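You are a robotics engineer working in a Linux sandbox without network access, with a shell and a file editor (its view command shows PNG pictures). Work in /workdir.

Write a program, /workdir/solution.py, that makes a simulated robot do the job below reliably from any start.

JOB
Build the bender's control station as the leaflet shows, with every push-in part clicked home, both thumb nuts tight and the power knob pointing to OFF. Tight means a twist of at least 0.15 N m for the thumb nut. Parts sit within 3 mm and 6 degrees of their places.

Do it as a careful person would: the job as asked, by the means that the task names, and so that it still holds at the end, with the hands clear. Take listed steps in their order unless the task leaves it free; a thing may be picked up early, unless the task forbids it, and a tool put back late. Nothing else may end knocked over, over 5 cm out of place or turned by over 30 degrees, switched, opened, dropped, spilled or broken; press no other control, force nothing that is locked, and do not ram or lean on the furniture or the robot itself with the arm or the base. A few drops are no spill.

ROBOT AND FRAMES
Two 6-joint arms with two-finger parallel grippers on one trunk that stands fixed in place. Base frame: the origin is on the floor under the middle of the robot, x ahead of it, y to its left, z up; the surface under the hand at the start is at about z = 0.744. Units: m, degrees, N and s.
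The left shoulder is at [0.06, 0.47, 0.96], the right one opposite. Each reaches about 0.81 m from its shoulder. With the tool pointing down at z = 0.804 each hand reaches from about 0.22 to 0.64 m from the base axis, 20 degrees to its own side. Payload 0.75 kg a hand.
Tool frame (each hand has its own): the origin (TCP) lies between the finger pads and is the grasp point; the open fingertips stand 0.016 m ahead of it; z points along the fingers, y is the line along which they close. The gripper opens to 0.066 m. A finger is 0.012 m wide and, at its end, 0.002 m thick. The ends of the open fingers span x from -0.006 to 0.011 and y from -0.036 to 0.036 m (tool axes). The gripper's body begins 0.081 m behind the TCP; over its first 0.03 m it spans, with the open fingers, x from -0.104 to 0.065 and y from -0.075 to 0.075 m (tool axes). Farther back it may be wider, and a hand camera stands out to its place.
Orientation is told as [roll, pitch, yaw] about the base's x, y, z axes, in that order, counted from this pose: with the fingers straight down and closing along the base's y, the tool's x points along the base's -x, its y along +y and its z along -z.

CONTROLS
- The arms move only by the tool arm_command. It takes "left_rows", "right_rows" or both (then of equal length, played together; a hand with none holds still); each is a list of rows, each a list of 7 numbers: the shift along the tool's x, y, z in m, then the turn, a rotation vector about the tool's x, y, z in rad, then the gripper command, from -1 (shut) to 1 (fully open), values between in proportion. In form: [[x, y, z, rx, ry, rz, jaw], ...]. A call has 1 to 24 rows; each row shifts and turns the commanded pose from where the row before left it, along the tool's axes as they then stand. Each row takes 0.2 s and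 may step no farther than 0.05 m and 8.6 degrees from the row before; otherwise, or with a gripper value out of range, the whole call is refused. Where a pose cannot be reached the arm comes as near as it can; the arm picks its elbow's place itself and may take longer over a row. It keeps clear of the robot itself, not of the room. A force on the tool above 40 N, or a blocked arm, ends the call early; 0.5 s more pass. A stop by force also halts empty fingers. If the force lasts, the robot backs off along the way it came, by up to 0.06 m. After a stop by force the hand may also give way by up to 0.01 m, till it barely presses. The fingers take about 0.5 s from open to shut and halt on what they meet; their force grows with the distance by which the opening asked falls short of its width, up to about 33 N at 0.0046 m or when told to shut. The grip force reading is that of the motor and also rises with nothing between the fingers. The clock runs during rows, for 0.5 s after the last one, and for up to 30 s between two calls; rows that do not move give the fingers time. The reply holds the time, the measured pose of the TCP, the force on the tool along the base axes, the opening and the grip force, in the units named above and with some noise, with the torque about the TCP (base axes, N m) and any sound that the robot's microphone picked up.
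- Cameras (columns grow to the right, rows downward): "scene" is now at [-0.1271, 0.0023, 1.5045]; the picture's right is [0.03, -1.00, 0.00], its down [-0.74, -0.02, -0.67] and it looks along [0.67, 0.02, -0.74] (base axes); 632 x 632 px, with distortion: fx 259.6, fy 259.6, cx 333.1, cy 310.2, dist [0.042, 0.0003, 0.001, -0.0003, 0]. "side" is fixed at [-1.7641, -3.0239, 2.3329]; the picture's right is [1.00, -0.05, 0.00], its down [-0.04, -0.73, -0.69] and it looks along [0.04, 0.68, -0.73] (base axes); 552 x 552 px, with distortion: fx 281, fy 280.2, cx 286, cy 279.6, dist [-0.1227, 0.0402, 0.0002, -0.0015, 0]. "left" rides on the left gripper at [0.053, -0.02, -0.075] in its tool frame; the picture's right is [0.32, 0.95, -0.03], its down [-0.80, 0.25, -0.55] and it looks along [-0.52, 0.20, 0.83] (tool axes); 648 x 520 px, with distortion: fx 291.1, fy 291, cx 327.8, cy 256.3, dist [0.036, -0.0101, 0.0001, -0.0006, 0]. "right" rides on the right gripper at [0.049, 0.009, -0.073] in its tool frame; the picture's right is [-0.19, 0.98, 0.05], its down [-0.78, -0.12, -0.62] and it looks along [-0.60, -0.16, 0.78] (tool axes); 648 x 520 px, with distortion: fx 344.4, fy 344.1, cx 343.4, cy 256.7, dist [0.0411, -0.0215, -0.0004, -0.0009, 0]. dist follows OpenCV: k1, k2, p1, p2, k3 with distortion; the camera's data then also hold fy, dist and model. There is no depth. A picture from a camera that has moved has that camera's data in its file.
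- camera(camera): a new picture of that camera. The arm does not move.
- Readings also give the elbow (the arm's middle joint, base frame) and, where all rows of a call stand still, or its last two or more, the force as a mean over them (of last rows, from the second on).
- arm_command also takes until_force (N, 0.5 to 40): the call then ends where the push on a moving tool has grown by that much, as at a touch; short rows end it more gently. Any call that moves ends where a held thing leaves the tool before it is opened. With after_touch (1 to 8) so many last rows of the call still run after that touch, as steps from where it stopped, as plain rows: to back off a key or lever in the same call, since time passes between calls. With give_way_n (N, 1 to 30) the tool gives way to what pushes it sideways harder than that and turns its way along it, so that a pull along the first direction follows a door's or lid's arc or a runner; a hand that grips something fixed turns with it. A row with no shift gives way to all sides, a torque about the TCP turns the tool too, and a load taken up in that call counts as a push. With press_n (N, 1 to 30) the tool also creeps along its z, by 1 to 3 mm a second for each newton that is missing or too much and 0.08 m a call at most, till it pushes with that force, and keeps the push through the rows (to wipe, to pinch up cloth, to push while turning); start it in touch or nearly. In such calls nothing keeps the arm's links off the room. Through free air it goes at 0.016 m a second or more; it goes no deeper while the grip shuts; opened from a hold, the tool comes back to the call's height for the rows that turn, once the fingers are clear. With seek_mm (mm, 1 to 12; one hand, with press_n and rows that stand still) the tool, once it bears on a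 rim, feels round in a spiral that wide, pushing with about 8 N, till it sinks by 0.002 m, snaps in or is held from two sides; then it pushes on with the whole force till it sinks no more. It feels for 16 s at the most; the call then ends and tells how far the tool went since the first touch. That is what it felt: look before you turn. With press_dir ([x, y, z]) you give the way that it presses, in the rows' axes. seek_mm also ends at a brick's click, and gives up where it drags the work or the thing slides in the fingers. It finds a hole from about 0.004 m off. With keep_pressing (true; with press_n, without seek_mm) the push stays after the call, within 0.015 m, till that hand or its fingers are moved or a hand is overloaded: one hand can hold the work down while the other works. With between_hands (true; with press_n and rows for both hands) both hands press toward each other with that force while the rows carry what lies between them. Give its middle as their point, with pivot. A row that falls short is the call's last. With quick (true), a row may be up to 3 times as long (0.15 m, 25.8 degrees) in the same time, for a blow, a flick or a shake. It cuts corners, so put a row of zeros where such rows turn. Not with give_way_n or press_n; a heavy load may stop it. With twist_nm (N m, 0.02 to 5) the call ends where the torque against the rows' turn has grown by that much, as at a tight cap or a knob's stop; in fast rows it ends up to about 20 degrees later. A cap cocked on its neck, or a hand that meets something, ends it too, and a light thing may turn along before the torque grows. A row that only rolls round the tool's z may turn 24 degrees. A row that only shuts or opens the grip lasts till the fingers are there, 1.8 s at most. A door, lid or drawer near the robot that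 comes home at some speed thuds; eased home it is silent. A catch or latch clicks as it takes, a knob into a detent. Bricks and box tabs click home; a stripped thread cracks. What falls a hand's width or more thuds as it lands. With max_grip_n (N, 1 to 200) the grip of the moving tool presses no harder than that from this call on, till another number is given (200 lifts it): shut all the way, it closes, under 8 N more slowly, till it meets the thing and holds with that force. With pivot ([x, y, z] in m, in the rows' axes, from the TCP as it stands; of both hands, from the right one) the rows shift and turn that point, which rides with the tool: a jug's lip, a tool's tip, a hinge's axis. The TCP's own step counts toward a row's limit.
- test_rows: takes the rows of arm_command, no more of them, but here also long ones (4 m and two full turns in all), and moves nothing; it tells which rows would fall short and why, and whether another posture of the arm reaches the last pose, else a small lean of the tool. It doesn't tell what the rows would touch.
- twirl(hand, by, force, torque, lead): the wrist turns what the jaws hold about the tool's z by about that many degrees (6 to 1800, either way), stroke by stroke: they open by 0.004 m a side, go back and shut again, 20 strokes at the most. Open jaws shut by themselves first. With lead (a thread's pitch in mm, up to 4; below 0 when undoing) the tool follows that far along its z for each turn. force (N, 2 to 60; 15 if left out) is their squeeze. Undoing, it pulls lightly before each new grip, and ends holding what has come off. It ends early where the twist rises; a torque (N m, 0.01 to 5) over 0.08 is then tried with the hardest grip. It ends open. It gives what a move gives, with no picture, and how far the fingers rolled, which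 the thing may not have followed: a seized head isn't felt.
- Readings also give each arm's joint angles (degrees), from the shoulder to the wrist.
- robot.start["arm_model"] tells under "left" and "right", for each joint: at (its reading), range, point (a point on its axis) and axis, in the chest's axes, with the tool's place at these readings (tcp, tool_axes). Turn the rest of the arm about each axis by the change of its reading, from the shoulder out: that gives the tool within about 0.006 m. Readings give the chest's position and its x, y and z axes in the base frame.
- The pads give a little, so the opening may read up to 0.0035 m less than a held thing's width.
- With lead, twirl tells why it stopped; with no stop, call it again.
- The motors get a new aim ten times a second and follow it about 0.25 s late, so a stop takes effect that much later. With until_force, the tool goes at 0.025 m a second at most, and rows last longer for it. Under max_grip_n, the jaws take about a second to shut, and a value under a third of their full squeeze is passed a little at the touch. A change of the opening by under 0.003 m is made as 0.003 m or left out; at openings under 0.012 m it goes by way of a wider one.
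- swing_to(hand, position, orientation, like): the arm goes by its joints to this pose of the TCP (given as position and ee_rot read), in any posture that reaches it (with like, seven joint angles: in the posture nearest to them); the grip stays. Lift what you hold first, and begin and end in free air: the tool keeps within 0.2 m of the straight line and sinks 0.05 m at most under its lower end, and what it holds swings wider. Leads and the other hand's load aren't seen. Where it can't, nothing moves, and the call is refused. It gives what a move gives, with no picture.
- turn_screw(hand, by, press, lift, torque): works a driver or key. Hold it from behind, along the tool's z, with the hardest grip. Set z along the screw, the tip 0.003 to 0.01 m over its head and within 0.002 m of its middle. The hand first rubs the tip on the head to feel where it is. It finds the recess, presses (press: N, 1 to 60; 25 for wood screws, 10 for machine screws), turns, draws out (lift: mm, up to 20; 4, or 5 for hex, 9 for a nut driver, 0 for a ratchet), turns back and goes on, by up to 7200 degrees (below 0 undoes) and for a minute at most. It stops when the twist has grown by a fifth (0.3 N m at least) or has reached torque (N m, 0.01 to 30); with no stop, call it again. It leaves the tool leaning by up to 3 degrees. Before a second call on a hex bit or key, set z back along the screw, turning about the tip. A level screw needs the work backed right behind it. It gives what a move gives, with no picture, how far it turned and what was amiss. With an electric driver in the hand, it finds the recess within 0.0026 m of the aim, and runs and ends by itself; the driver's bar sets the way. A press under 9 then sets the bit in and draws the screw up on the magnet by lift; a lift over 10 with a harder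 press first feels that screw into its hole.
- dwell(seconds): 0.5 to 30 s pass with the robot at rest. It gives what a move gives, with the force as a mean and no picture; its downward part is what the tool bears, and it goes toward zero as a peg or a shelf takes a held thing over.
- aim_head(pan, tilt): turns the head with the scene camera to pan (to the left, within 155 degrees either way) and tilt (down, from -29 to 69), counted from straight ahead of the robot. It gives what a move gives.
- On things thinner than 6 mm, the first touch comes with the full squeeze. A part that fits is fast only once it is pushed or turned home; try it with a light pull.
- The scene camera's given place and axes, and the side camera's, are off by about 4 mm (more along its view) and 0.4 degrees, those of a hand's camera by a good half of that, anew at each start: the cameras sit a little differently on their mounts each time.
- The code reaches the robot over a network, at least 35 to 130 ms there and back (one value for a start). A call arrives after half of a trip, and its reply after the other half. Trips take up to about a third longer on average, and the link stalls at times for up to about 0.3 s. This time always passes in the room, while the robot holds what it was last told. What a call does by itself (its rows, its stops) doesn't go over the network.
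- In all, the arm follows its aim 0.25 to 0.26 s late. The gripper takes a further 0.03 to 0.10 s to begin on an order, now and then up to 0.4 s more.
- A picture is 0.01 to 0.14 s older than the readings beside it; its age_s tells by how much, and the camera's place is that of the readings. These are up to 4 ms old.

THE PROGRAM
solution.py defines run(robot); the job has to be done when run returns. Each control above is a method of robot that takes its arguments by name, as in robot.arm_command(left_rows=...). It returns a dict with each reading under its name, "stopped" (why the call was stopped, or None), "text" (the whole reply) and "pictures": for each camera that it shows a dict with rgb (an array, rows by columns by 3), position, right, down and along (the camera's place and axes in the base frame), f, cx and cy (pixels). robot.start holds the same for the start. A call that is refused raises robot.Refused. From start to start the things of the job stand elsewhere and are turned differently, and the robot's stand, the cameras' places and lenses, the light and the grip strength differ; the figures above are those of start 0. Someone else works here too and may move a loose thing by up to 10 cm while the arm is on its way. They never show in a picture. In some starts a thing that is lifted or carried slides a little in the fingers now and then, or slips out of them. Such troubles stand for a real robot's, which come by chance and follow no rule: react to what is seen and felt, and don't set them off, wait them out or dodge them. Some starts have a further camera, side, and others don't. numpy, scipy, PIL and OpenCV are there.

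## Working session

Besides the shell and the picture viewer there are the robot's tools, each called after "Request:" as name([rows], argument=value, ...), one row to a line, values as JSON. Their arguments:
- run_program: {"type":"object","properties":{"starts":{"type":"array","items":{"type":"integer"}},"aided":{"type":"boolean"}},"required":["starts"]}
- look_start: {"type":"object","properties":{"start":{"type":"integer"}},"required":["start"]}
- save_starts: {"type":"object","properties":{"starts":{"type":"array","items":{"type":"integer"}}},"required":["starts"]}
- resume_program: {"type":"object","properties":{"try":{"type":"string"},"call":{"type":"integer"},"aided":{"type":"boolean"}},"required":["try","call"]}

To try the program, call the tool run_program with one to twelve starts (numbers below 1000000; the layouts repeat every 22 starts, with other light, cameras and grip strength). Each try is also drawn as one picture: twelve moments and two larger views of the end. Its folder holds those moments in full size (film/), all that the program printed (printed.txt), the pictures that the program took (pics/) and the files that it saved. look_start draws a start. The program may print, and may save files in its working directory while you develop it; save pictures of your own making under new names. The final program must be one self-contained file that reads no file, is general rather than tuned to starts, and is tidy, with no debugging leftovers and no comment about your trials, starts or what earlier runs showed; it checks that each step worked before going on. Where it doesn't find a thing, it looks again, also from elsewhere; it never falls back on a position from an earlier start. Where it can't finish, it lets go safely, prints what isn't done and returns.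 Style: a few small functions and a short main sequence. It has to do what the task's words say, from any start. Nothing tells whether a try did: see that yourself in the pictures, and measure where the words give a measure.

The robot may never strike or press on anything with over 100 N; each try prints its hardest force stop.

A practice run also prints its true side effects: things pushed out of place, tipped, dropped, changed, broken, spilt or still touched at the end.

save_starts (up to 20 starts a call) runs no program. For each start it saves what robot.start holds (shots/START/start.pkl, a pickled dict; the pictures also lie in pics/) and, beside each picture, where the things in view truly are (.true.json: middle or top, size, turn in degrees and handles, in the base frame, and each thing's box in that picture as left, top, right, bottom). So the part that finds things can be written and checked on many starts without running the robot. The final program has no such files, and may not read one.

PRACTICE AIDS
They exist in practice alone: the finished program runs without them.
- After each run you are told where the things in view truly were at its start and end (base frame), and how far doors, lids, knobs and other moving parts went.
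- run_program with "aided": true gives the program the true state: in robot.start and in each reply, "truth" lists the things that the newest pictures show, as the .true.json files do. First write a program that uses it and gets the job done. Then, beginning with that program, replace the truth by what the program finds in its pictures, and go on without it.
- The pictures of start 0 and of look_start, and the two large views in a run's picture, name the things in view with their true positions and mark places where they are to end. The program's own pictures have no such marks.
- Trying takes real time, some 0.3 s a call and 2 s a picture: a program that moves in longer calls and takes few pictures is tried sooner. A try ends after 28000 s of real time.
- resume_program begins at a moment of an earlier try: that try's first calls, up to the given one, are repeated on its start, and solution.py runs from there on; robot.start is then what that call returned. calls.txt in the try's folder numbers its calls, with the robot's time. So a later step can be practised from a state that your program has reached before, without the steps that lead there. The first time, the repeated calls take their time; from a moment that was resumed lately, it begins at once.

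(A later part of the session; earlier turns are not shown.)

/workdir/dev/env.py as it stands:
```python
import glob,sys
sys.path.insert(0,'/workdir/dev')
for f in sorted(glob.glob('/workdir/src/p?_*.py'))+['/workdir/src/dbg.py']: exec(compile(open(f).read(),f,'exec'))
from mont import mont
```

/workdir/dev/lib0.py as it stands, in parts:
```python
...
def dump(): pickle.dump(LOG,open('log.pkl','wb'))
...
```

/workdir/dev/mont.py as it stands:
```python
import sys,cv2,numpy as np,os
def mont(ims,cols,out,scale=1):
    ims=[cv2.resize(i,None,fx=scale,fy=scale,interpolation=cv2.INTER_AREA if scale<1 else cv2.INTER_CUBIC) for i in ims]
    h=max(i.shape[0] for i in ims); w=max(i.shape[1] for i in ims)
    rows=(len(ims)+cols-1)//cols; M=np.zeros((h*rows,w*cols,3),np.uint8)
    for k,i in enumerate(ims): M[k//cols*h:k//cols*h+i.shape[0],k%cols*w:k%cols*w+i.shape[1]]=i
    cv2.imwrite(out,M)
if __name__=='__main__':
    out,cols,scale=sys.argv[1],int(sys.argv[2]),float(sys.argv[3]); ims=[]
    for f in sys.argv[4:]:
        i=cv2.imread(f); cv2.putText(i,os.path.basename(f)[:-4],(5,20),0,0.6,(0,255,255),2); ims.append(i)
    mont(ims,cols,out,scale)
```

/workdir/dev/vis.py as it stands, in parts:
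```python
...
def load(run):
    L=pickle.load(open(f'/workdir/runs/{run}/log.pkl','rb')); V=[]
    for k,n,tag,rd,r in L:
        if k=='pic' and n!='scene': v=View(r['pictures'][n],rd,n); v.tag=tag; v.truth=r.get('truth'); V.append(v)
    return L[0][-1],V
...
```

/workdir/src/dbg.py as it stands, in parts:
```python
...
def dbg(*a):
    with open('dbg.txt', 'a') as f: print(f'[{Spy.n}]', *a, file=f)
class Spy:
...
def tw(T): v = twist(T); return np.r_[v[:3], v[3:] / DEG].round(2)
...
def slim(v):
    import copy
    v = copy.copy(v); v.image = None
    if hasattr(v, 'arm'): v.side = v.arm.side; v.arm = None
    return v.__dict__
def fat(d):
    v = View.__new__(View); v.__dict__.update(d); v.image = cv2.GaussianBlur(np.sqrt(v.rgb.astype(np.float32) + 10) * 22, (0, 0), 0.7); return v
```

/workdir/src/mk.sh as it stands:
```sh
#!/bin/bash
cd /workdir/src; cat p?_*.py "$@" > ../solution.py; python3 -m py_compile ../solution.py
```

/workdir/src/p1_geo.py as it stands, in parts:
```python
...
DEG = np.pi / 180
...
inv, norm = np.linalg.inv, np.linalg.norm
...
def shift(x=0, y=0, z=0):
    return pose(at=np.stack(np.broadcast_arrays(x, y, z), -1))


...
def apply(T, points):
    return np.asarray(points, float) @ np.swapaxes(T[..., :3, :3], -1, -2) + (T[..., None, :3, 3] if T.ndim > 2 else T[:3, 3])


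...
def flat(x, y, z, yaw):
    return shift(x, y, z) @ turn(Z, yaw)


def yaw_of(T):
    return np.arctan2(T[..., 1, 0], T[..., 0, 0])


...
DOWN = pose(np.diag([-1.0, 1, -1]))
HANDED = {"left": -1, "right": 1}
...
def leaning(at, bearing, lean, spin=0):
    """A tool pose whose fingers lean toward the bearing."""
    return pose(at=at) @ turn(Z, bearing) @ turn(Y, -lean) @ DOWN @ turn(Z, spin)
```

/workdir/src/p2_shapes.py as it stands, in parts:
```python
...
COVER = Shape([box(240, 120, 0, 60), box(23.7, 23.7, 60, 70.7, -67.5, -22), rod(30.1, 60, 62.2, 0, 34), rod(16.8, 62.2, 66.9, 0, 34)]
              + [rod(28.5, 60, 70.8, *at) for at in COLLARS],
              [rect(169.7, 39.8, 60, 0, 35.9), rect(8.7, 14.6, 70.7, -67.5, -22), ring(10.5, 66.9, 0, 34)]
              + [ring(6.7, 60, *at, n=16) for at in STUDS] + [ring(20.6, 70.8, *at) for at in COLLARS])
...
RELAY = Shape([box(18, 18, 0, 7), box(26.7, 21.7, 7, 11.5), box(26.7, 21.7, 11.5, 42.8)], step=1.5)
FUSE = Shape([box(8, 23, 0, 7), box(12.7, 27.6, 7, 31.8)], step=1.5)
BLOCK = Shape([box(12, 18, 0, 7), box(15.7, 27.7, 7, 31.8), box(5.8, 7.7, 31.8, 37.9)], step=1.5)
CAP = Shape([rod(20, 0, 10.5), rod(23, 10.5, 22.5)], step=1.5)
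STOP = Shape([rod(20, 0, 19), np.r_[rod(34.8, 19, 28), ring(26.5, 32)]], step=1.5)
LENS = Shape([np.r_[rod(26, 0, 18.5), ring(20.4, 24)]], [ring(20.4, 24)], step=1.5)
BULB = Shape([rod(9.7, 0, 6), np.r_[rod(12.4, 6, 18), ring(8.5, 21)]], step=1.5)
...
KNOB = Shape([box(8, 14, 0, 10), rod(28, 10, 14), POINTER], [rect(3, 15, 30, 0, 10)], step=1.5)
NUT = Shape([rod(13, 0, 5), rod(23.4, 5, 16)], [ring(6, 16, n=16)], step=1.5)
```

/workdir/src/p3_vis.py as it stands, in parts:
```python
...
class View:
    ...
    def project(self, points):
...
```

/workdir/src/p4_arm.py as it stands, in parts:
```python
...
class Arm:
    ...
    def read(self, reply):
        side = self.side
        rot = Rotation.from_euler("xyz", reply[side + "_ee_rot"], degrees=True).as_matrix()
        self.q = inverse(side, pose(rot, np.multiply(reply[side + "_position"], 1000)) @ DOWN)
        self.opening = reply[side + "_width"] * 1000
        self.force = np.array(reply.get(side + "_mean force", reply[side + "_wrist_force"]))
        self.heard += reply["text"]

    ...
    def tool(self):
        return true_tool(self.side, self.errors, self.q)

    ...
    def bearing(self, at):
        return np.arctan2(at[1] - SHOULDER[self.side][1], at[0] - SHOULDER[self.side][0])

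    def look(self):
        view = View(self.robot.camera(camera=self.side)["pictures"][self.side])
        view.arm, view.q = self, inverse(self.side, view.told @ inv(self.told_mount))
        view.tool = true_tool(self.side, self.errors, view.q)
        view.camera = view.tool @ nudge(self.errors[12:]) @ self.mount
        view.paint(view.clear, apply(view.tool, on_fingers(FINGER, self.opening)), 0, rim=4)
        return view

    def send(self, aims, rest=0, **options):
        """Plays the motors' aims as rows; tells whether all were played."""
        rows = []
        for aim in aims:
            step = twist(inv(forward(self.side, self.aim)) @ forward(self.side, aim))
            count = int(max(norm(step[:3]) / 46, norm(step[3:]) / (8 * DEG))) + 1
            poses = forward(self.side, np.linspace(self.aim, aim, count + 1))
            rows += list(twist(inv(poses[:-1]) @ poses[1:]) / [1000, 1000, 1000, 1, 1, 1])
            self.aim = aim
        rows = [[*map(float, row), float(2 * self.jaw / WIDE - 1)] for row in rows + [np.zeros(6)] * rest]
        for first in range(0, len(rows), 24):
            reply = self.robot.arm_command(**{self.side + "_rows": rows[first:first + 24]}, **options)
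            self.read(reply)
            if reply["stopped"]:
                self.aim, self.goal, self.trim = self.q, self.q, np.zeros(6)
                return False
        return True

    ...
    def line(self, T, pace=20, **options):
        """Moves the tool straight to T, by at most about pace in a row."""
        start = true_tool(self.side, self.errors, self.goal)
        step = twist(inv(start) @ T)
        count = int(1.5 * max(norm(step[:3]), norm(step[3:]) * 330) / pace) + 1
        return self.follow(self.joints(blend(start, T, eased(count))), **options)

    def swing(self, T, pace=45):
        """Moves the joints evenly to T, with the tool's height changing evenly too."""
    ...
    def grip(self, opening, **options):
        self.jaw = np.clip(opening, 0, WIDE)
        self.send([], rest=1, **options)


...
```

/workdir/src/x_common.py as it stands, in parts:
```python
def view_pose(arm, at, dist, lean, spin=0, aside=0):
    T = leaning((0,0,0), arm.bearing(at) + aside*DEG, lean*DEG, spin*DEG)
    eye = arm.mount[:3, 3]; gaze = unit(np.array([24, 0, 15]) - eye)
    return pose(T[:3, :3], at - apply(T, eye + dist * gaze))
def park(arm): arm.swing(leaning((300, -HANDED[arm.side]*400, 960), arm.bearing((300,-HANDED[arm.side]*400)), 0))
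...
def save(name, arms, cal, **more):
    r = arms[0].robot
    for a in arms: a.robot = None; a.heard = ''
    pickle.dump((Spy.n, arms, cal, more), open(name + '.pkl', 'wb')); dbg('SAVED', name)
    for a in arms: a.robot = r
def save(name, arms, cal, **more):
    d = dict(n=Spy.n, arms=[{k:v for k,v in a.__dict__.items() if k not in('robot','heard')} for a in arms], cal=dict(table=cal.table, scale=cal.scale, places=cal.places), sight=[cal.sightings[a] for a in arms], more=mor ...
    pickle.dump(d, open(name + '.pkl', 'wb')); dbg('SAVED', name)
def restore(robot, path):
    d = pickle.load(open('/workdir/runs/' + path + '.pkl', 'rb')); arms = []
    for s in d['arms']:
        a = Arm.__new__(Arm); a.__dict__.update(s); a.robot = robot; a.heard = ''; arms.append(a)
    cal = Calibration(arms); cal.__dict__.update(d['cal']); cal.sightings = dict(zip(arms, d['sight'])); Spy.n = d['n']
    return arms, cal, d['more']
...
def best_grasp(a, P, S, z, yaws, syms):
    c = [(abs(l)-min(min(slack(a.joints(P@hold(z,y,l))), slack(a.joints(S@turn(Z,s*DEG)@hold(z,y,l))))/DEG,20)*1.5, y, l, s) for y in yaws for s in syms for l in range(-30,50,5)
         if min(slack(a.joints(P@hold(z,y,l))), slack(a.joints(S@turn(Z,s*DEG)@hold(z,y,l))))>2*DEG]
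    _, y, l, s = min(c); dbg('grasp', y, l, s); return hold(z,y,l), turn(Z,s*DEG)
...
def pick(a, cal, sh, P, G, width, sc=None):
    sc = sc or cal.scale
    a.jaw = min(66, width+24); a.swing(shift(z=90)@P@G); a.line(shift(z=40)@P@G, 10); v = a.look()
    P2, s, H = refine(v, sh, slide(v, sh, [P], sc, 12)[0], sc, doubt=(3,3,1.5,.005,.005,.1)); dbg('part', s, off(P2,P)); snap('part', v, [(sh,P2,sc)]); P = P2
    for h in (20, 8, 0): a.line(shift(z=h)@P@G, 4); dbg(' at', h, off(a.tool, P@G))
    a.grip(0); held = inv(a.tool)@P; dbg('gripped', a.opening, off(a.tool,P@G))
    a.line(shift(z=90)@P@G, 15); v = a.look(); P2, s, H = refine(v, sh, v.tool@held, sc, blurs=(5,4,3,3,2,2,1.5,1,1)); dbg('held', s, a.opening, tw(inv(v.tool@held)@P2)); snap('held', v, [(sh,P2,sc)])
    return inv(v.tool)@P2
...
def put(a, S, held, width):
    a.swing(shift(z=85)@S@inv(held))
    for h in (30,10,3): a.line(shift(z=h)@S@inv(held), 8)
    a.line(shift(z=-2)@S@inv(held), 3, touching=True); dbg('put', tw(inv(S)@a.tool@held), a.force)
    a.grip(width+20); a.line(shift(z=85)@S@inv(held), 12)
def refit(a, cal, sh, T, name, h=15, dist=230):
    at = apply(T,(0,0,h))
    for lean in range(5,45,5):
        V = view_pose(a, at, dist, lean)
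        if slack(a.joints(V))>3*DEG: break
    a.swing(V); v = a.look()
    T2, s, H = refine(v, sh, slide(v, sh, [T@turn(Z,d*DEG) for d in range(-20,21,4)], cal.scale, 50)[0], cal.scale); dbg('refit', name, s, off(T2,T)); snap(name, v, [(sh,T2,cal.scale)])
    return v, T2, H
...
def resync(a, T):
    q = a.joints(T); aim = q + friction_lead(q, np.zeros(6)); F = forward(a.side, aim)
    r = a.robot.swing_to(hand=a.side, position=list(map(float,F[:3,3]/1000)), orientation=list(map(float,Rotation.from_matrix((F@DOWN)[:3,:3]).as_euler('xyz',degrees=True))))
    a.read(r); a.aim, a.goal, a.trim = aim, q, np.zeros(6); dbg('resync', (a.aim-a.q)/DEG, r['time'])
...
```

Request:
resume_program(try="015_start0", call=134)

```text
start 0: the program ran to its end; ended at 312 s after 26 calls; force stops 0; side effects: cs nut1 is still touched; picture: runs/021_start0/film.png
truly, at the start (base frame, m): control station base middle [0.535, 0.02, 0.782], turned -100.0 degrees; control station cover middle [0.572, 0.31, 0.781], turned -77.0 degrees; plug-in relay middle [0.423, -0.074, 0.766], turned 150.0 degrees; plug-in relay middle [0.51, -0.259, 0.766], turned 177.0 degrees; fuse carrier middle [0.555, -0.175, 0.761], turned -172.0 degrees; fuse carrier middle [0.51, -0.219, 0.761], turned -66.0 degrees; fuse carrier middle [0.557, -0.279, 0.761], turned -58.0 degrees; green contact block middle [0.575, -0.219, 0.764], turned 93.0 degrees; green contact block middle [0.626, -0.146, 0.764], turned -6.0 degrees; red contact block middle [0.343, -0.209, 0.764], turned -94.0 degrees; green button cap middle [0.388, -0.387, 0.756], turned -99.0 degrees; black button cap middle [0.373, 0.239, 0.756], turned -118.0 degrees; stop button cap middle [0.515, -0.318, 0.761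], turned -78.0 degrees; power knob middle [0.352, 0.365, 0.76], turned -80.0 degrees; pilot bulb middle [0.292, 0.3, 0.755], turned -44.0 degrees; lamp lens middle [0.583, -0.344, 0.757], turned -76.0 degrees
truly, at the end (base frame, m): control station base middle [0.348, 0.013, 0.782], turned -84.0 degrees; control station cover middle [0.348, 0.013, 0.787], turned -84.0 degrees; plug-in relay middle [0.418, -0.281, 0.766], turned 150.0 degrees; plug-in relay middle [0.51, -0.259, 0.766], turned 177.0 degrees; fuse carrier middle [0.555, -0.175, 0.761], turned -172.0 degrees; fuse carrier middle [0.51, -0.219, 0.761], turned -66.0 degrees; fuse carrier middle [0.557, -0.279, 0.761], turned -58.0 degrees; green contact block middle [0.575, -0.219, 0.764], turned 93.0 degrees; green contact block middle [0.626, -0.146, 0.764], turned -6.0 degrees; red contact block middle [0.343, -0.209, 0.764], turned -94.0 degrees; green button cap middle [0.388, -0.387, 0.756], turned -99.0 degrees; black button cap middle [0.373, 0.239, 0.756], turned -118.0 degrees; stop button cap middle [0.515, -0.318, 0.761], turned -78.0 degrees; power knob middle [0.352, 0.365, 0.76], turned -80.0 degrees; pilot bulb middle [0.292, 0.3, 0.755], turned -44.0 degrees; lamp lens middle [0.583, -0.344, 0.757], turned -76.0 degrees
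```

```bash
cd /workdir; d=$(ls -d runs/* | tail -1); echo $d; cat $d/dbg.txt; python3 dev/mont.py v/a.png 6 1 $d/d*.png
```

```text
runs/021_start0
[135] resync [-0.18 -2.89 -0.66  0.12  0.18 -0.1 ] 283.4
[135] [48.56 29.49 85.09  0.6  65.63  9.52]
[137] 50 [ -1.03   1.39  42.13   0.94  -0.6  119.89] [-1.9  3.3 -2.5] 130.20649368797268
[138] 35 [  1.11  -1.75  37.61  -0.67   0.21 119.96] [ 0.9 -2.7  1.7] 130.1852899987483
[139] 22 [ -0.07  -0.61  26.01  -0.35   0.08 119.95] [0.4 0.  1.5] 130.22450723484695
[140] 17 [  1.08  -1.87  20.71  -0.62   0.11 119.94] [ 0.3 -0.8  2.2] 130.273139190325
[141] 13 [ -0.24  -0.36  14.01  -0.04  -0.05 120.13] [0.1 0.  1.3] 130.44632220556332
[142] 10 [ -0.91  -1.17  10.8   -0.05   0.34 120.02] [ 1.3 -1.9  1.5] 130.17577010803015
[143] 0 [ -0.91  -1.17  10.7   -0.05   0.34 120.02] [0.5 1.  3.3] [0.18, 0.2, 0.03]
[145] 30 [-1.89 -1.03 10.5   0.35  0.22 90.23] [-3.6  2.9 11.2] [-0.03, -0.11, 0.04]
[146] 60 [-2.87 -0.09 10.19  0.57  0.15 60.22] [-4.2  3.5 14.7] [-0.07, -0.06, 0.02]
[147] 90 [-2.92  0.87 10.09  0.78  0.43 30.32] [-5.5  7.4 14.5] [0.21, 0.11, 0.06]
[149] 120 [-2.57  2.24  9.89  0.82  0.48  0.22] [-7.6  7.4  5. ] [0.09, -0.21, 0.05]
[150] 150 [ -1.75   3.25   9.79   0.89   0.43 -29.68] [-5.2  7.3  5.3] [0.19, -0.08, 0.03]
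[151] 180 [ -1.12   3.5   10.07   0.52   0.32 -59.69] [-2.8  4.   2.5] [0.13, -0.19, -0.01]
[153] 210 [  0.34   3.4    9.77   0.36   0.57 -89.59] [-4.4  6.8  2.8] [-0.26, -0.27, 0.01]
[154] 240 [   1.16    2.76    9.67    0.18    0.29 -119.68] [-2.3  3.7  2.7] [-0.03, -0.19, 0.01]
[155] 270 [   1.68    1.76    9.27    0.16   -0.12 -149.57] [0.1 0.2 0.6] [0.17, -0.15, 0.0]
[156] SAVED nuton
[157] pull [   1.02    1.91    9.28   -0.04    0.11 -149.77] [ 2.3 -3.6 -6.3]
[159] pull [  -2.03    3.66    9.68   -0.86    0.92 -149.57] [-1.2 -1.9 -7.8]
```

View /workdir/v/a.png

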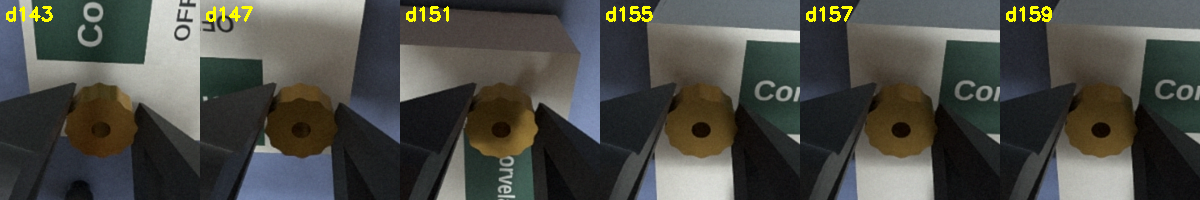

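```bash
cd /workdir/src; cat > x8.py <<'EOF'
def run(robot):
    robot = Spy(robot); arms, cal, more = restore(robot, '021_start0/nuton'); L, R = arms; sc = cal.scale; z = cal.table; S = more['S']; held = more['held']; C = more['C']; a = L
    def pic(): cv2.imwrite('d%03d.png'%Spy.n, a.look().rgb[130:330,220:420,::-1])
    for i in range(3):
        r = robot.twirl(hand=a.side, by=1800, force=15, torque=0.25, lead=1.25); a.read(r); dbg('twirl', r['time'], r['stopped'], tw(inv(S)@a.tool@DOWN), a.q/DEG, a.force, r['left_torque'], a.opening)
        pic()
    dbg({k:v for k,v in r.items() if not k.startswith(('left','right','pict','text','chest','truth'))})
    resync(a, shift(z=70)@a.tool); refit(a, cal, COVER, C, 'cover', 50)
EOF
./mk.sh dbg.py x_common.py x8.py
```

```text
(no output)
```

Request:
resume_program(try="021_start0", call=156)

```text
start 0: the program ran to its end; ended at 392 s after 9 calls; force stops 0; side effects: none; picture: runs/022_start0/film.png
truly, at the start (base frame, m): control station base middle [0.535, 0.02, 0.782], turned -100.0 degrees; control station cover middle [0.572, 0.31, 0.781], turned -77.0 degrees; plug-in relay middle [0.423, -0.074, 0.766], turned 150.0 degrees; plug-in relay middle [0.51, -0.259, 0.766], turned 177.0 degrees; fuse carrier middle [0.555, -0.175, 0.761], turned -172.0 degrees; fuse carrier middle [0.51, -0.219, 0.761], turned -66.0 degrees; fuse carrier middle [0.557, -0.279, 0.761], turned -58.0 degrees; green contact block middle [0.575, -0.219, 0.764], turned 93.0 degrees; green contact block middle [0.626, -0.146, 0.764], turned -6.0 degrees; red contact block middle [0.343, -0.209, 0.764], turned -94.0 degrees; green button cap middle [0.388, -0.387, 0.756], turned -99.0 degrees; black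 button cap middle [0.373, 0.239, 0.756], turned -118.0 degrees; stop button cap middle [0.515, -0.318, 0.761], turned -78.0 degrees; power knob middle [0.352, 0.365, 0.76], turned -80.0 degrees; pilot bulb middle [0.292, 0.3, 0.755], turned -44.0 degrees; lamp lens middle [0.583, -0.344, 0.757], turned -76.0 degrees
truly, at the end (base frame, m): control station base middle [0.35, 0.012, 0.782], turned -84.0 degrees; control station cover middle [0.35, 0.012, 0.787], turned -84.0 degrees; plug-in relay middle [0.418, -0.281, 0.766], turned 150.0 degrees; plug-in relay middle [0.51, -0.259, 0.766], turned 177.0 degrees; fuse carrier middle [0.555, -0.175, 0.761], turned -172.0 degrees; fuse carrier middle [0.51, -0.219, 0.761], turned -66.0 degrees; fuse carrier middle [0.557, -0.279, 0.761], turned -58.0 degrees; green contact block middle [0.575, -0.219, 0.764], turned 93.0 degrees; green contact block middle [0.626, -0.146, 0.764], turned -6.0 degrees; red contact block middle [0.343, -0.209, 0.764], turned -94.0 degrees; green button cap middle [0.388, -0.387, 0.756], turned -99.0 degrees; black button cap middle [0.373, 0.239, 0.756], turned -118.0 degrees; stop button cap middle [0.515, -0.318, 0.761], turned -78.0 degrees; power knob middle [0.352, 0.365, 0.76], turned -80.0 degrees; pilot bulb middle [0.292, 0.3, 0.755], turned -44.0 degrees; lamp lens middle [0.583, -0.344, 0.757], turned -76.0 degrees
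```

```bash
cd /workdir; d=$(ls -d runs/* | tail -1); echo $d; cat $d/dbg.txt; python3 dev/mont.py v/a.png 6 1.5 $d/d???.png
```

```text
runs/022_start0
[157]    >> fingers rolled: 190.0
[157]    >> strokes: 4
[157]    >> stopped: the grip shut on nothing
[157] twirl 381.4 the grip shut on nothing [   0.81   -0.42   38.73   -0.61    1.95 -139.83] [ 48.5   31.95  84.39   0.55  64.76 -90.44] [ 0.23 -0.67  0.21] [-0.02, -0.08, 0.0] 0.0
[159]    >> fingers rolled: 0.0
[159]    >> strokes: 0
[159]    >> stopped: the jaws are shut, and hold nothing
[159] twirl 383.6 the jaws are shut, and hold nothing [   0.81   -0.42   38.73   -0.61    1.95 -139.83] [ 48.5   31.95  84.39   0.55  64.76 -90.44] [ 0.38 -0.7   0.24] [-0.03, -0.05, 0.01] 0.0
[161]    >> fingers rolled: 0.0
[161]    >> strokes: 0
[161]    >> stopped: the jaws are shut, and hold nothing
[161] twirl 385.8 the jaws are shut, and hold nothing [   0.81   -0.42   38.73   -0.61    1.95 -139.83] [ 48.5   31.95  84.39   0.55  64.76 -90.44] [ 0.33 -0.81  0.11] [0.0, -0.11, -0.05] 0.0
[162] {'stopped': 'the jaws are shut, and hold nothing', 'time': 385.8, 'head pan, tilt': [1.7, 47.6], 'fingers rolled': 0.0, 'strokes': 0}
[163] resync [ 0.   -2.69 -0.76  0.06  0.12 -0.02] 386.9
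[165] refit cover 0.7998436371442327 [ 0.2   1.41 -0.   -0.06 -0.2   0.44]
```

View /workdir/v/a.png

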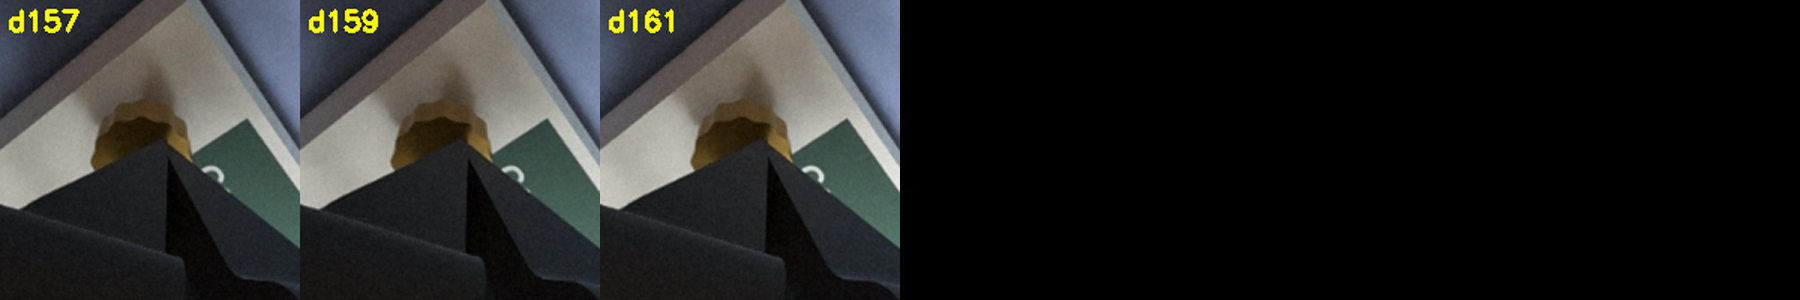

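```bash
cd /workdir/src; python3 - <<'EOF'
s=open('p4_arm.py').read()
s=s.replace("count = int(max(norm(step[:3]) / 46, norm(step[3:]) / (8 * DEG))) + 1","count = int(max(norm(step[:3]) / 46, norm(step[3:]) / (8 * DEG if norm(step[:5]) > 1e-9 else 23 * DEG))) + 1")
s=s.replace("rows = [[*map(float, row), float","rows = [[*map(float, row.round(9)), float")
open('p4_arm.py','w').write(s)
EOF
cat > x8.py <<'EOF'
def run(robot):
    robot = Spy(robot); arms, cal, more = restore(robot, '021_start0/nuton'); L, R = arms; sc = cal.scale; z = cal.table; S = more['S']; held = more['held']; C = more['C']; a = L
    def pic(): cv2.imwrite('d%03d.png'%Spy.n, a.look().rgb[130:330,220:420,::-1])
    def log(t): dbg(t, robot.last['time'], tw(inv(S)@a.tool@DOWN)[:3], '%.1f'%(a.q[5]/DEG), a.force, robot.last['left_torque'][2], '%.1f'%a.opening)
    def roll(to, step=23, **k):
        aim = a.aim.copy(); aim[5] = to*DEG
        return a.send(np.linspace(a.aim, aim, int(abs(aim[5]-a.aim[5])/DEG/step)+2)[1:], **k)
    h = 25
    for i in range(12):
        a.grip(34); roll(150)
        T = flat(*apply(S,(-.5,1.1,h)), yaw_of(a.tool@DOWN))@DOWN; a.goal = a.q; a.line(T); a.grip(0, max_grip_n=12); log('grip')
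        ok = roll(-150, 15, twist_nm=0.12); log('turn'); h = max(19, h-1)
        if i%2==0 or not ok: pic()
        if not ok: break
    save('snug', arms, cal, C=C, S=S)
    a.grip(34); roll(60); T = flat(*apply(S,(-.5,1.1,h)), yaw_of(a.tool@DOWN))@DOWN; a.goal = a.q; a.line(T); a.grip(0, max_grip_n=200); log('grip')
    for i in range(10):
        ok = roll(a.aim[5]/DEG-1.5, 1); log('tight')
    a.grip(40); a.line(shift(z=70)@a.tool); refit(a, cal, COVER, C, 'cover', 50)
EOF
./mk.sh dbg.py x_common.py x8.py
```

```text
(no output)
```

Request:
resume_program(try="021_start0", call=156)

```text
start 0: the program ran to its end; ended at 437 s after 68 calls; force stops 0; side effects: none; picture: runs/023_start0/film.png
truly, at the start (base frame, m): control station base middle [0.535, 0.02, 0.782], turned -100.0 degrees; control station cover middle [0.572, 0.31, 0.781], turned -77.0 degrees; plug-in relay middle [0.423, -0.074, 0.766], turned 150.0 degrees; plug-in relay middle [0.51, -0.259, 0.766], turned 177.0 degrees; fuse carrier middle [0.555, -0.175, 0.761], turned -172.0 degrees; fuse carrier middle [0.51, -0.219, 0.761], turned -66.0 degrees; fuse carrier middle [0.557, -0.279, 0.761], turned -58.0 degrees; green contact block middle [0.575, -0.219, 0.764], turned 93.0 degrees; green contact block middle [0.626, -0.146, 0.764], turned -6.0 degrees; red contact block middle [0.343, -0.209, 0.764], turned -94.0 degrees; green button cap middle [0.388, -0.387, 0.756], turned -99.0 degrees; black button cap middle [0.373, 0.239, 0.756], turned -118.0 degrees; stop button cap middle [0.515, -0.318, 0.761], turned -78.0 degrees; power knob middle [0.352, 0.365, 0.76], turned -80.0 degrees; pilot bulb middle [0.292, 0.3, 0.755], turned -44.0 degrees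; lamp lens middle [0.583, -0.344, 0.757], turned -76.0 degrees
truly, at the end (base frame, m): control station base middle [0.351, 0.009, 0.782], turned -86.0 degrees; control station cover middle [0.351, 0.008, 0.787], turned -86.0 degrees; plug-in relay middle [0.418, -0.281, 0.766], turned 150.0 degrees; plug-in relay middle [0.51, -0.259, 0.766], turned 177.0 degrees; fuse carrier middle [0.555, -0.175, 0.761], turned -172.0 degrees; fuse carrier middle [0.51, -0.219, 0.761], turned -66.0 degrees; fuse carrier middle [0.557, -0.279, 0.761], turned -58.0 degrees; green contact block middle [0.575, -0.219, 0.764], turned 93.0 degrees; green contact block middle [0.626, -0.146, 0.764], turned -6.0 degrees; red contact block middle [0.343, -0.209, 0.764], turned -94.0 degrees; green button cap middle [0.388, -0.387, 0.756], turned -99.0 degrees; black button cap middle [0.373, 0.239, 0.756], turned -118.0 degrees; stop button cap middle [0.515, -0.318, 0.761], turned -78.0 degrees; power knob middle [0.352, 0.365, 0.76], turned -80.0 degrees; pilot bulb middle [0.292, 0.3, 0.755], turned -44.0 degrees; lamp lens middle [0.583, -0.344, 0.757], turned -76.0 degrees
```

```bash
cd /workdir; d=$(ls -d runs/* | tail -1); echo $d; cat $d/dbg.txt; python3 dev/mont.py v/a.png 6 1 $d/d???.png
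```

```text
runs/023_start0
[160] grip 317.2 [-0.48  0.79 22.46] 149.9 [ 4.37 -5.63 -0.64] 0.04 25.1
[161] turn 321.9 [-1.37  1.9  22.37] -149.4 [ 2.6 -3.8  0. ] 0.05 25.1
[166] grip 328.9 [-1.16  1.9  23.08] 149.4 [ 2.43 -3.75 -0.61] 0.05 25.1
[167] turn 333.5 [-1.97  2.2  23.08] -149.4 [ 1.3 -2.7 -0.9] 0.06 25.1
[171] grip 340.4 [-0.96 -1.6  25.56] 149.7 [-0.18 -1.53 -0.76] 0.02 23.9
[172] turn 345.0 [-0.46 -0.   25.66] -149.4 [-0.7 -0.7 -0.6] 0.03 23.8
[177] grip 351.9 [-1.06 -1.41 22.57] 149.3 [-3.92  2.33  1.66] 0.02 25.1
[178] turn 356.7 [ 0.54 -0.2  21.77] -149.6 [ 0.1  1.2 -0.3] 0.01 25.1
[182] grip 363.2 [ 0.44 -1.71 21.96] 149.4 [-0.24  0.2   2.15] 0.0 25.1
[183] turn 368.4 [ 1.63 -0.21 20.77] -149.7 [ 1.9 -2.3 -0.1] -0.01 24.9
[188] grip 375.1 [ 0.03  1.4  20.18] 149.0 [-0.77  1.14  0.28] 0.0 24.7
[189] turn 380.5 [-1.16  1.29 19.19] -149.3 [-3.5  3.4  3.5] 0.02 24.3
[193] grip 388.1 [ 0.13  0.99 19.08] 149.6 [-0.54  0.67  0.98] 0.0 24.3
[194] turn 392.7 [-0.17  0.78 18.18] -149.1 [-1.8  3.7  0.4] -0.01 24.3
[199] grip 400.0 [-0.17  0.98 18.18] 149.5 [-1.69  1.28  0.14] 0.0 24.3
[200] turn 404.6 [-0.37  1.08 17.08] -148.5 [ 0.6  0.7 -0.1] 0.16 24.3
[204] grip 411.5 [-0.87  2.09 16.78] 149.5 [-1.46  1.48  0.34] 0.01 24.5
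[205]    >> stopped in row 13 (left hand): the torque grew by the amount asked; the commanded pose is now the measured one
[205] turn 416.2 [-3.36  3.99 16.21] -8.3 [-2.7  1.5  0.2] -0.06 24.7
[206] SAVED snug
[210] grip 420.3 [ 1.42 -0.91 19.26] 60.4 [-0.49  0.67 -0.44] -0.03 23.9
[211] tight 421.3 [ 1.42 -0.91 19.26] 60.1 [-0.9  1.6  1. ] 0.15 23.9
[212] tight 422.2 [ 2.32 -1.21 19.36] 58.9 [0.1 0.1 0.4] 0.21 23.9
[213] tight 423.3 [ 2.22 -1.31 19.35] 57.4 [-2.7  3.1  0.7] 0.27 23.8
[214] tight 424.2 [ 2.21 -1.31 19.34] 55.6 [-2.1  2.4 -0.9] 0.33 23.8
[215] tight 425.2 [ 2.12 -1.31 19.46] 54.8 [-2.2  0.8  0.2] 0.31 23.8
[216] tight 426.2 [ 2.11 -1.31 19.45] 52.9 [-2.3  2.8 -0.3] 0.33 23.8
[217] tight 427.3 [ 2.02 -1.31 19.86] 52.1 [-0.1  0.   0.5] 0.36 23.8
[218] tight 428.3 [ 2.41 -1.51 19.85] 50.5 [-1.5  3.1  0.5] 0.34 23.9
[219] tight 429.3 [ 2.62 -1.91 20.55] 48.8 [-1.5  2.   0. ] 0.38 23.9
[220] tight 430.3 [ 2.62 -1.91 20.65] 47.2 [-2.3  1.3 -0.1] 0.43 23.9
[224] refit cover 0.8344586598176262 [ 1.51 -1.74 -0.07 -0.   -0.16 -1.12]
```

View /workdir/v/a.png

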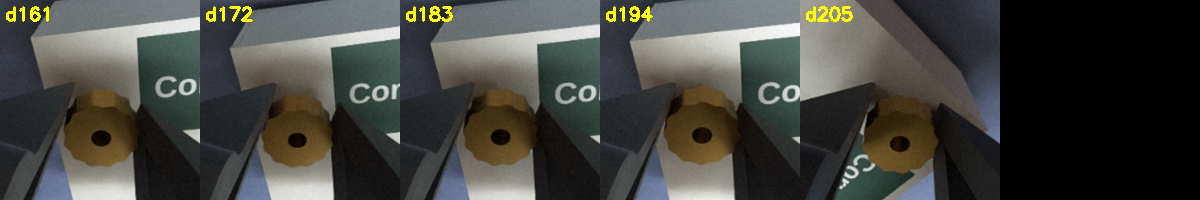

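```bash
cd /workdir/src; cat >> x_common.py <<'EOF'
SHOWN = []
def show(a, b, held, name, h=12):
    at = np.array([330, 0, 960.]); vs = []
    for k, spin in enumerate((0, 90, 40)):
        T = leaning((0,0,0), b.bearing(at)+np.pi, 0, spin*DEG*HANDED[a.side]); T[:3,3] = at - apply(T@held,(0,0,h)); a.swing(T)
        if k == 0: b.swing(view_pose(b, at, 135, 72))
        vs.append((slim(b.look()), a.tool))
    SHOWN.append((name, slim(a.look()), held, a.opening, vs)); pickle.dump(SHOWN, open('shown.pkl','wb')); park(b)
EOF
cat > x8.py <<'EOF'
def run(robot):
    robot = Spy(robot); arms, cal, more = restore(robot, '015_start0/covered'); L, R = arms; sc = cal.scale; z = cal.table; C = more['C']
    resync(L, L.tool); park(L); RO = range(0,360,30)
    for a,b,name,sh,P,zz,yaws,w in ((L,R,'knob',KNOB,flat(352,365,z,-80*DEG)@shift(y=-2),23,(90,270),12),(L,R,'bulb',BULB,flat(292,300,z,0),15,RO,13),(L,R,'cap',CAP,flat(373,239,z,0),18,RO,24),(L,R,'nut',NUT,flat(290,220,z,0),11,RO,24),
        (R,L,'gcap',CAP,flat(388,-387,z,0),18,RO,24),(R,L,'block',BLOCK,flat(343,-209,z,-94*DEG),25,(90,270),16),(R,L,'relay',RELAY,flat(418,-281,z,150*DEG),32,(0,180),22),
        (R,L,'stop',STOP,flat(515,-318,z,0),26,(90,270),36),(R,L,'lens',LENS,flat(583,-344,z,0),15,(0,180),27),(R,L,'fuse',FUSE,flat(555,-175,z,-172*DEG),25,(90,270),13)):
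        G, _ = best_grasp(a, P, P, zz, yaws, (0,)); held = pick(a, cal, sh, P, G, w, 1 if sh is NUT else sc)
        show(a, b, held, name); put(a, P, held, w); park(a)
EOF
./mk.sh dbg.py x_common.py x8.py
```

```text
(no output)
```

Request:
resume_program(try="015_start0", call=119)

```text
start 0: the program crashed; ended at 788 s after 245 calls; force stops 0; side effects: cs lens is still touched; picture: runs/024_start0/film.png
truly, at the start (base frame, m): control station base middle [0.535, 0.02, 0.782], turned -100.0 degrees; control station cover middle [0.572, 0.31, 0.781], turned -77.0 degrees; plug-in relay middle [0.423, -0.074, 0.766], turned 150.0 degrees; plug-in relay middle [0.51, -0.259, 0.766], turned 177.0 degrees; fuse carrier middle [0.555, -0.175, 0.761], turned -172.0 degrees; fuse carrier middle [0.51, -0.219, 0.761], turned -66.0 degrees; fuse carrier middle [0.557, -0.279, 0.761], turned -58.0 degrees; green contact block middle [0.575, -0.219, 0.764], turned 93.0 degrees; green contact block middle [0.626, -0.146, 0.764], turned -6.0 degrees; red contact block middle [0.343, -0.209, 0.764], turned -94.0 degrees; green button cap middle [0.388, -0.387, 0.756], turned -99.0 degrees; black button cap middle [0.373, 0.239, 0.756], turned -118.0 degrees; stop button cap middle [0.515, -0.318, 0.761], turned -78.0 degrees; power knob middle [0.352, 0.365, 0.76], turned -80.0 degrees; pilot bulb middle [0.292, 0.3, 0.755], turned -44.0 degrees; lamp lens middle [0.583, -0.344, 0.757], turned -76.0 degrees
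truly, at the end (base frame, m): control station base middle [0.349, 0.01, 0.782], turned -85.0 degrees; control station cover middle [0.35, 0.01, 0.787], turned -85.0 degrees; plug-in relay middle [0.416, -0.282, 0.766], turned 150.0 degrees; plug-in relay middle [0.51, -0.259, 0.766], turned 177.0 degrees; fuse carrier middle [0.555, -0.175, 0.761], turned -172.0 degrees; fuse carrier middle [0.51, -0.219, 0.761], turned -66.0 degrees; fuse carrier middle [0.557, -0.279, 0.761], turned -58.0 degrees; green contact block middle [0.575, -0.219, 0.764], turned 93.0 degrees; green contact block middle [0.626, -0.146, 0.764], turned -6.0 degrees; red contact block middle [0.341, -0.209, 0.764], turned -94.0 degrees; green button cap middle [0.385, -0.388, 0.756], turned -101.0 degrees; black button cap middle [0.37, 0.239, 0.756], turned -117.0 degrees; stop button cap middle [0.511, -0.321, 0.761], turned -81.0 degrees; power knob middle [0.352, 0.363, 0.76], turned -81.0 degrees; pilot bulb middle [0.286, 0.299, 0.755], turned -47.0 degrees; lamp lens middle [0.323, 0.006, 0.959], turned 50.0 degrees
Traceback (most recent call last):
  File "solution.py", line 674, in run
    show(a, b, held, name); put(a, P, held, w); park(a)
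    ~~~~^^^^^^^^^^^^^^^^^^
  File "solution.py", line 664, in show
    if k == 0: b.swing(view_pose(b, at, 135, 72))
               ~~~~~~~^^^^^^^^^^^^^^^^^^^^^^^^^^^
  File "solution.py", line 446, in swing
    raise Failed(f"the {self.side} arm met something")
<run_path>.Failed: the left arm met something
```

```bash
cd /workdir; d=$(ls -d runs/* | tail -1); echo $d; grep -v ' at ' $d/dbg.txt; cat > dev/shown.py <<'EOF'
exec(open('/workdir/dev/env.py').read())
D=pickle.load(open(sys.argv[1]+'/shown.pkl','rb')); ims=[]
for name,own,held,op,vs in D:
    for v,T in [(own,own['tool'])]+vs:
        v=fat(v); c=v.project(apply(T@held,(0,0,14))); ims.append(cv2.getRectSubPix(v.rgb[...,::-1].copy(),(150,150),tuple(map(float,c))))
mont([(255*(i/255)**.7).astype(np.uint8) for i in ims],8,'/workdir/v/a.png',1.5)
EOF
python3 dev/shown.py $d
```

```text
runs/024_start0
[120] resync [-0.02 -1.46 -0.27  0.01  0.13  0.08] 261.0
[121] grasp 90 0 0
[124] part 0.6562069303476177 [ 0.24  1.3  -0.21  0.58 -0.1  -0.1 ]
[128] gripped 11.0 [ 0.52  0.07  0.34  0.21 -0.12  0.38]
[130] held 0.7444666495484665 11.0 [-0.42  0.83 -2.45 -1.56 -0.32  0.78]
[147] put [ 0.47  0.14 -0.09  0.35 -0.23  0.06] [ 1.6 -0.7  1.4]
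[150] grasp 0 -5 0
[153] part 0.8721569164978409 [ 0.54  0.4  -1.03  0.1  -0.28 -0.6 ]
[157] gripped 11.2 [-0.48 -0.96 -1.03 -0.03 -0.04 -0.02]
[159] held 0.8795579692290257 11.2 [ 1.74  0.44 -1.44  4.08 -6.19  0.01]
[176] put [-3.98  0.48 -2.26 -0.02  0.74  0.1 ] [-2.3  1.6  2. ]
[179] grasp 0 0 0
[182] part 0.4158903495444576 [ 1.29  0.64 -0.45  0.42 -0.76  0.91]
[186] gripped 22.0 [ 0.09  0.62  0.06  0.07 -0.06 -0.07]
[188] held 0.658130322965181 22.0 [-0.61  0.61 -5.75 -4.21  7.32 -0.69]
[205] put [-0.23  0.86 -2.22 -0.04  0.14  0.06] [-0.8  0.6  1.8]
[208] grasp 300 0 0
[211] part 0.7470903581526017 [ 1.13 -0.19  5.32 -0.62 -1.   -0.94]
[215] gripped 23.8 [-0.54  0.46 -0.99  0.03  0.11 -0.27]
[217] held 0.7895252462434483 23.8 [-0.5  -1.21 -1.84 -0.02 -0.01 -0.  ]
[233] put [ 1.01 -0.48  3.23 -0.28 -0.24  0.15] [-1.4  3.5 15.6]
[236] grasp 0 0 0
[239] part 0.43434294086202246 [ 1.43  1.13 -2.44  0.32 -0.32  3.31]
[243] gripped 21.9 [ 4.51  0.69 -1.7   0.45 -1.23 -0.1 ]
[245] held 0.6278448240087807 21.9 [  5.06  -0.1   -1.36  -1.1  -10.25  -1.48]
[262] put [ 1.02 -0.59 -1.49  0.28 -0.15 -0.31] [ 1.7 -1.1  2.3]
[265] grasp 90 0 0
[268] part 0.8037399632296578 [ 3.24  0.76 -1.95  0.22 -0.99 -0.33]
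[272] gripped 15.2 [ 2.48  2.04 -0.45 -0.13 -0.21 -0.37]
[274] held 0.7190366358559838 15.2 [-1.99  0.54 -0.35  0.55 -0.49 -0.61]
[291] put [-0.57  1.49 -1.47  0.27  0.16 -0.17] [1.8 0.5 1.5]
[294] grasp 0 0 0
[298] part 0.8020461915519725 [ 1.87  1.71 -2.81  0.31 -0.88 -0.46]
[302] gripped 21.5 [ 0.9   0.43 -1.11 -0.07 -0.16  0.11]
[304] held 0.7409712939471573 21.5 [-0.68 -0.55 -0.56  1.    1.89 -0.01]
[320] put [-0.6  -0.55 -1.84 -0.33 -0.11 -0.14] [0.7 1.1 1.6]
[324] grasp 90 0 0
[327] part 0.9029859152178572 [ 3.39  1.58 -2.46  0.26 -1.18 -0.97]
[331] gripped 34.2 [ 0.61 -0.6  -0.98  0.05  0.    0.03]
[333] held 0.8827567832285075 34.2 [0.1  0.2  0.08 0.7  1.09 2.95]
[349] put [-1.65 -1.83 -2.5  -0.03  0.39 -0.12] [-4.7 -2.   4.7]
[352] grasp 0 5 0
[355] part 0.7554126004139268 [ 2.63  1.61  2.29  0.41 -0.91  1.72]
[359] gripped 25.3 [ 1.73 -0.44  0.21 -0.06 -0.39  0.05]
[361] held 0.8526127341311603 25.3 [ 1.11 -0.78 -3.77 -0.58  1.6  -2.37]
[364]    >> stopped in row 12 (right hand): the arm was blocked (hand on the other arm); the commanded pose is now the measured one
```

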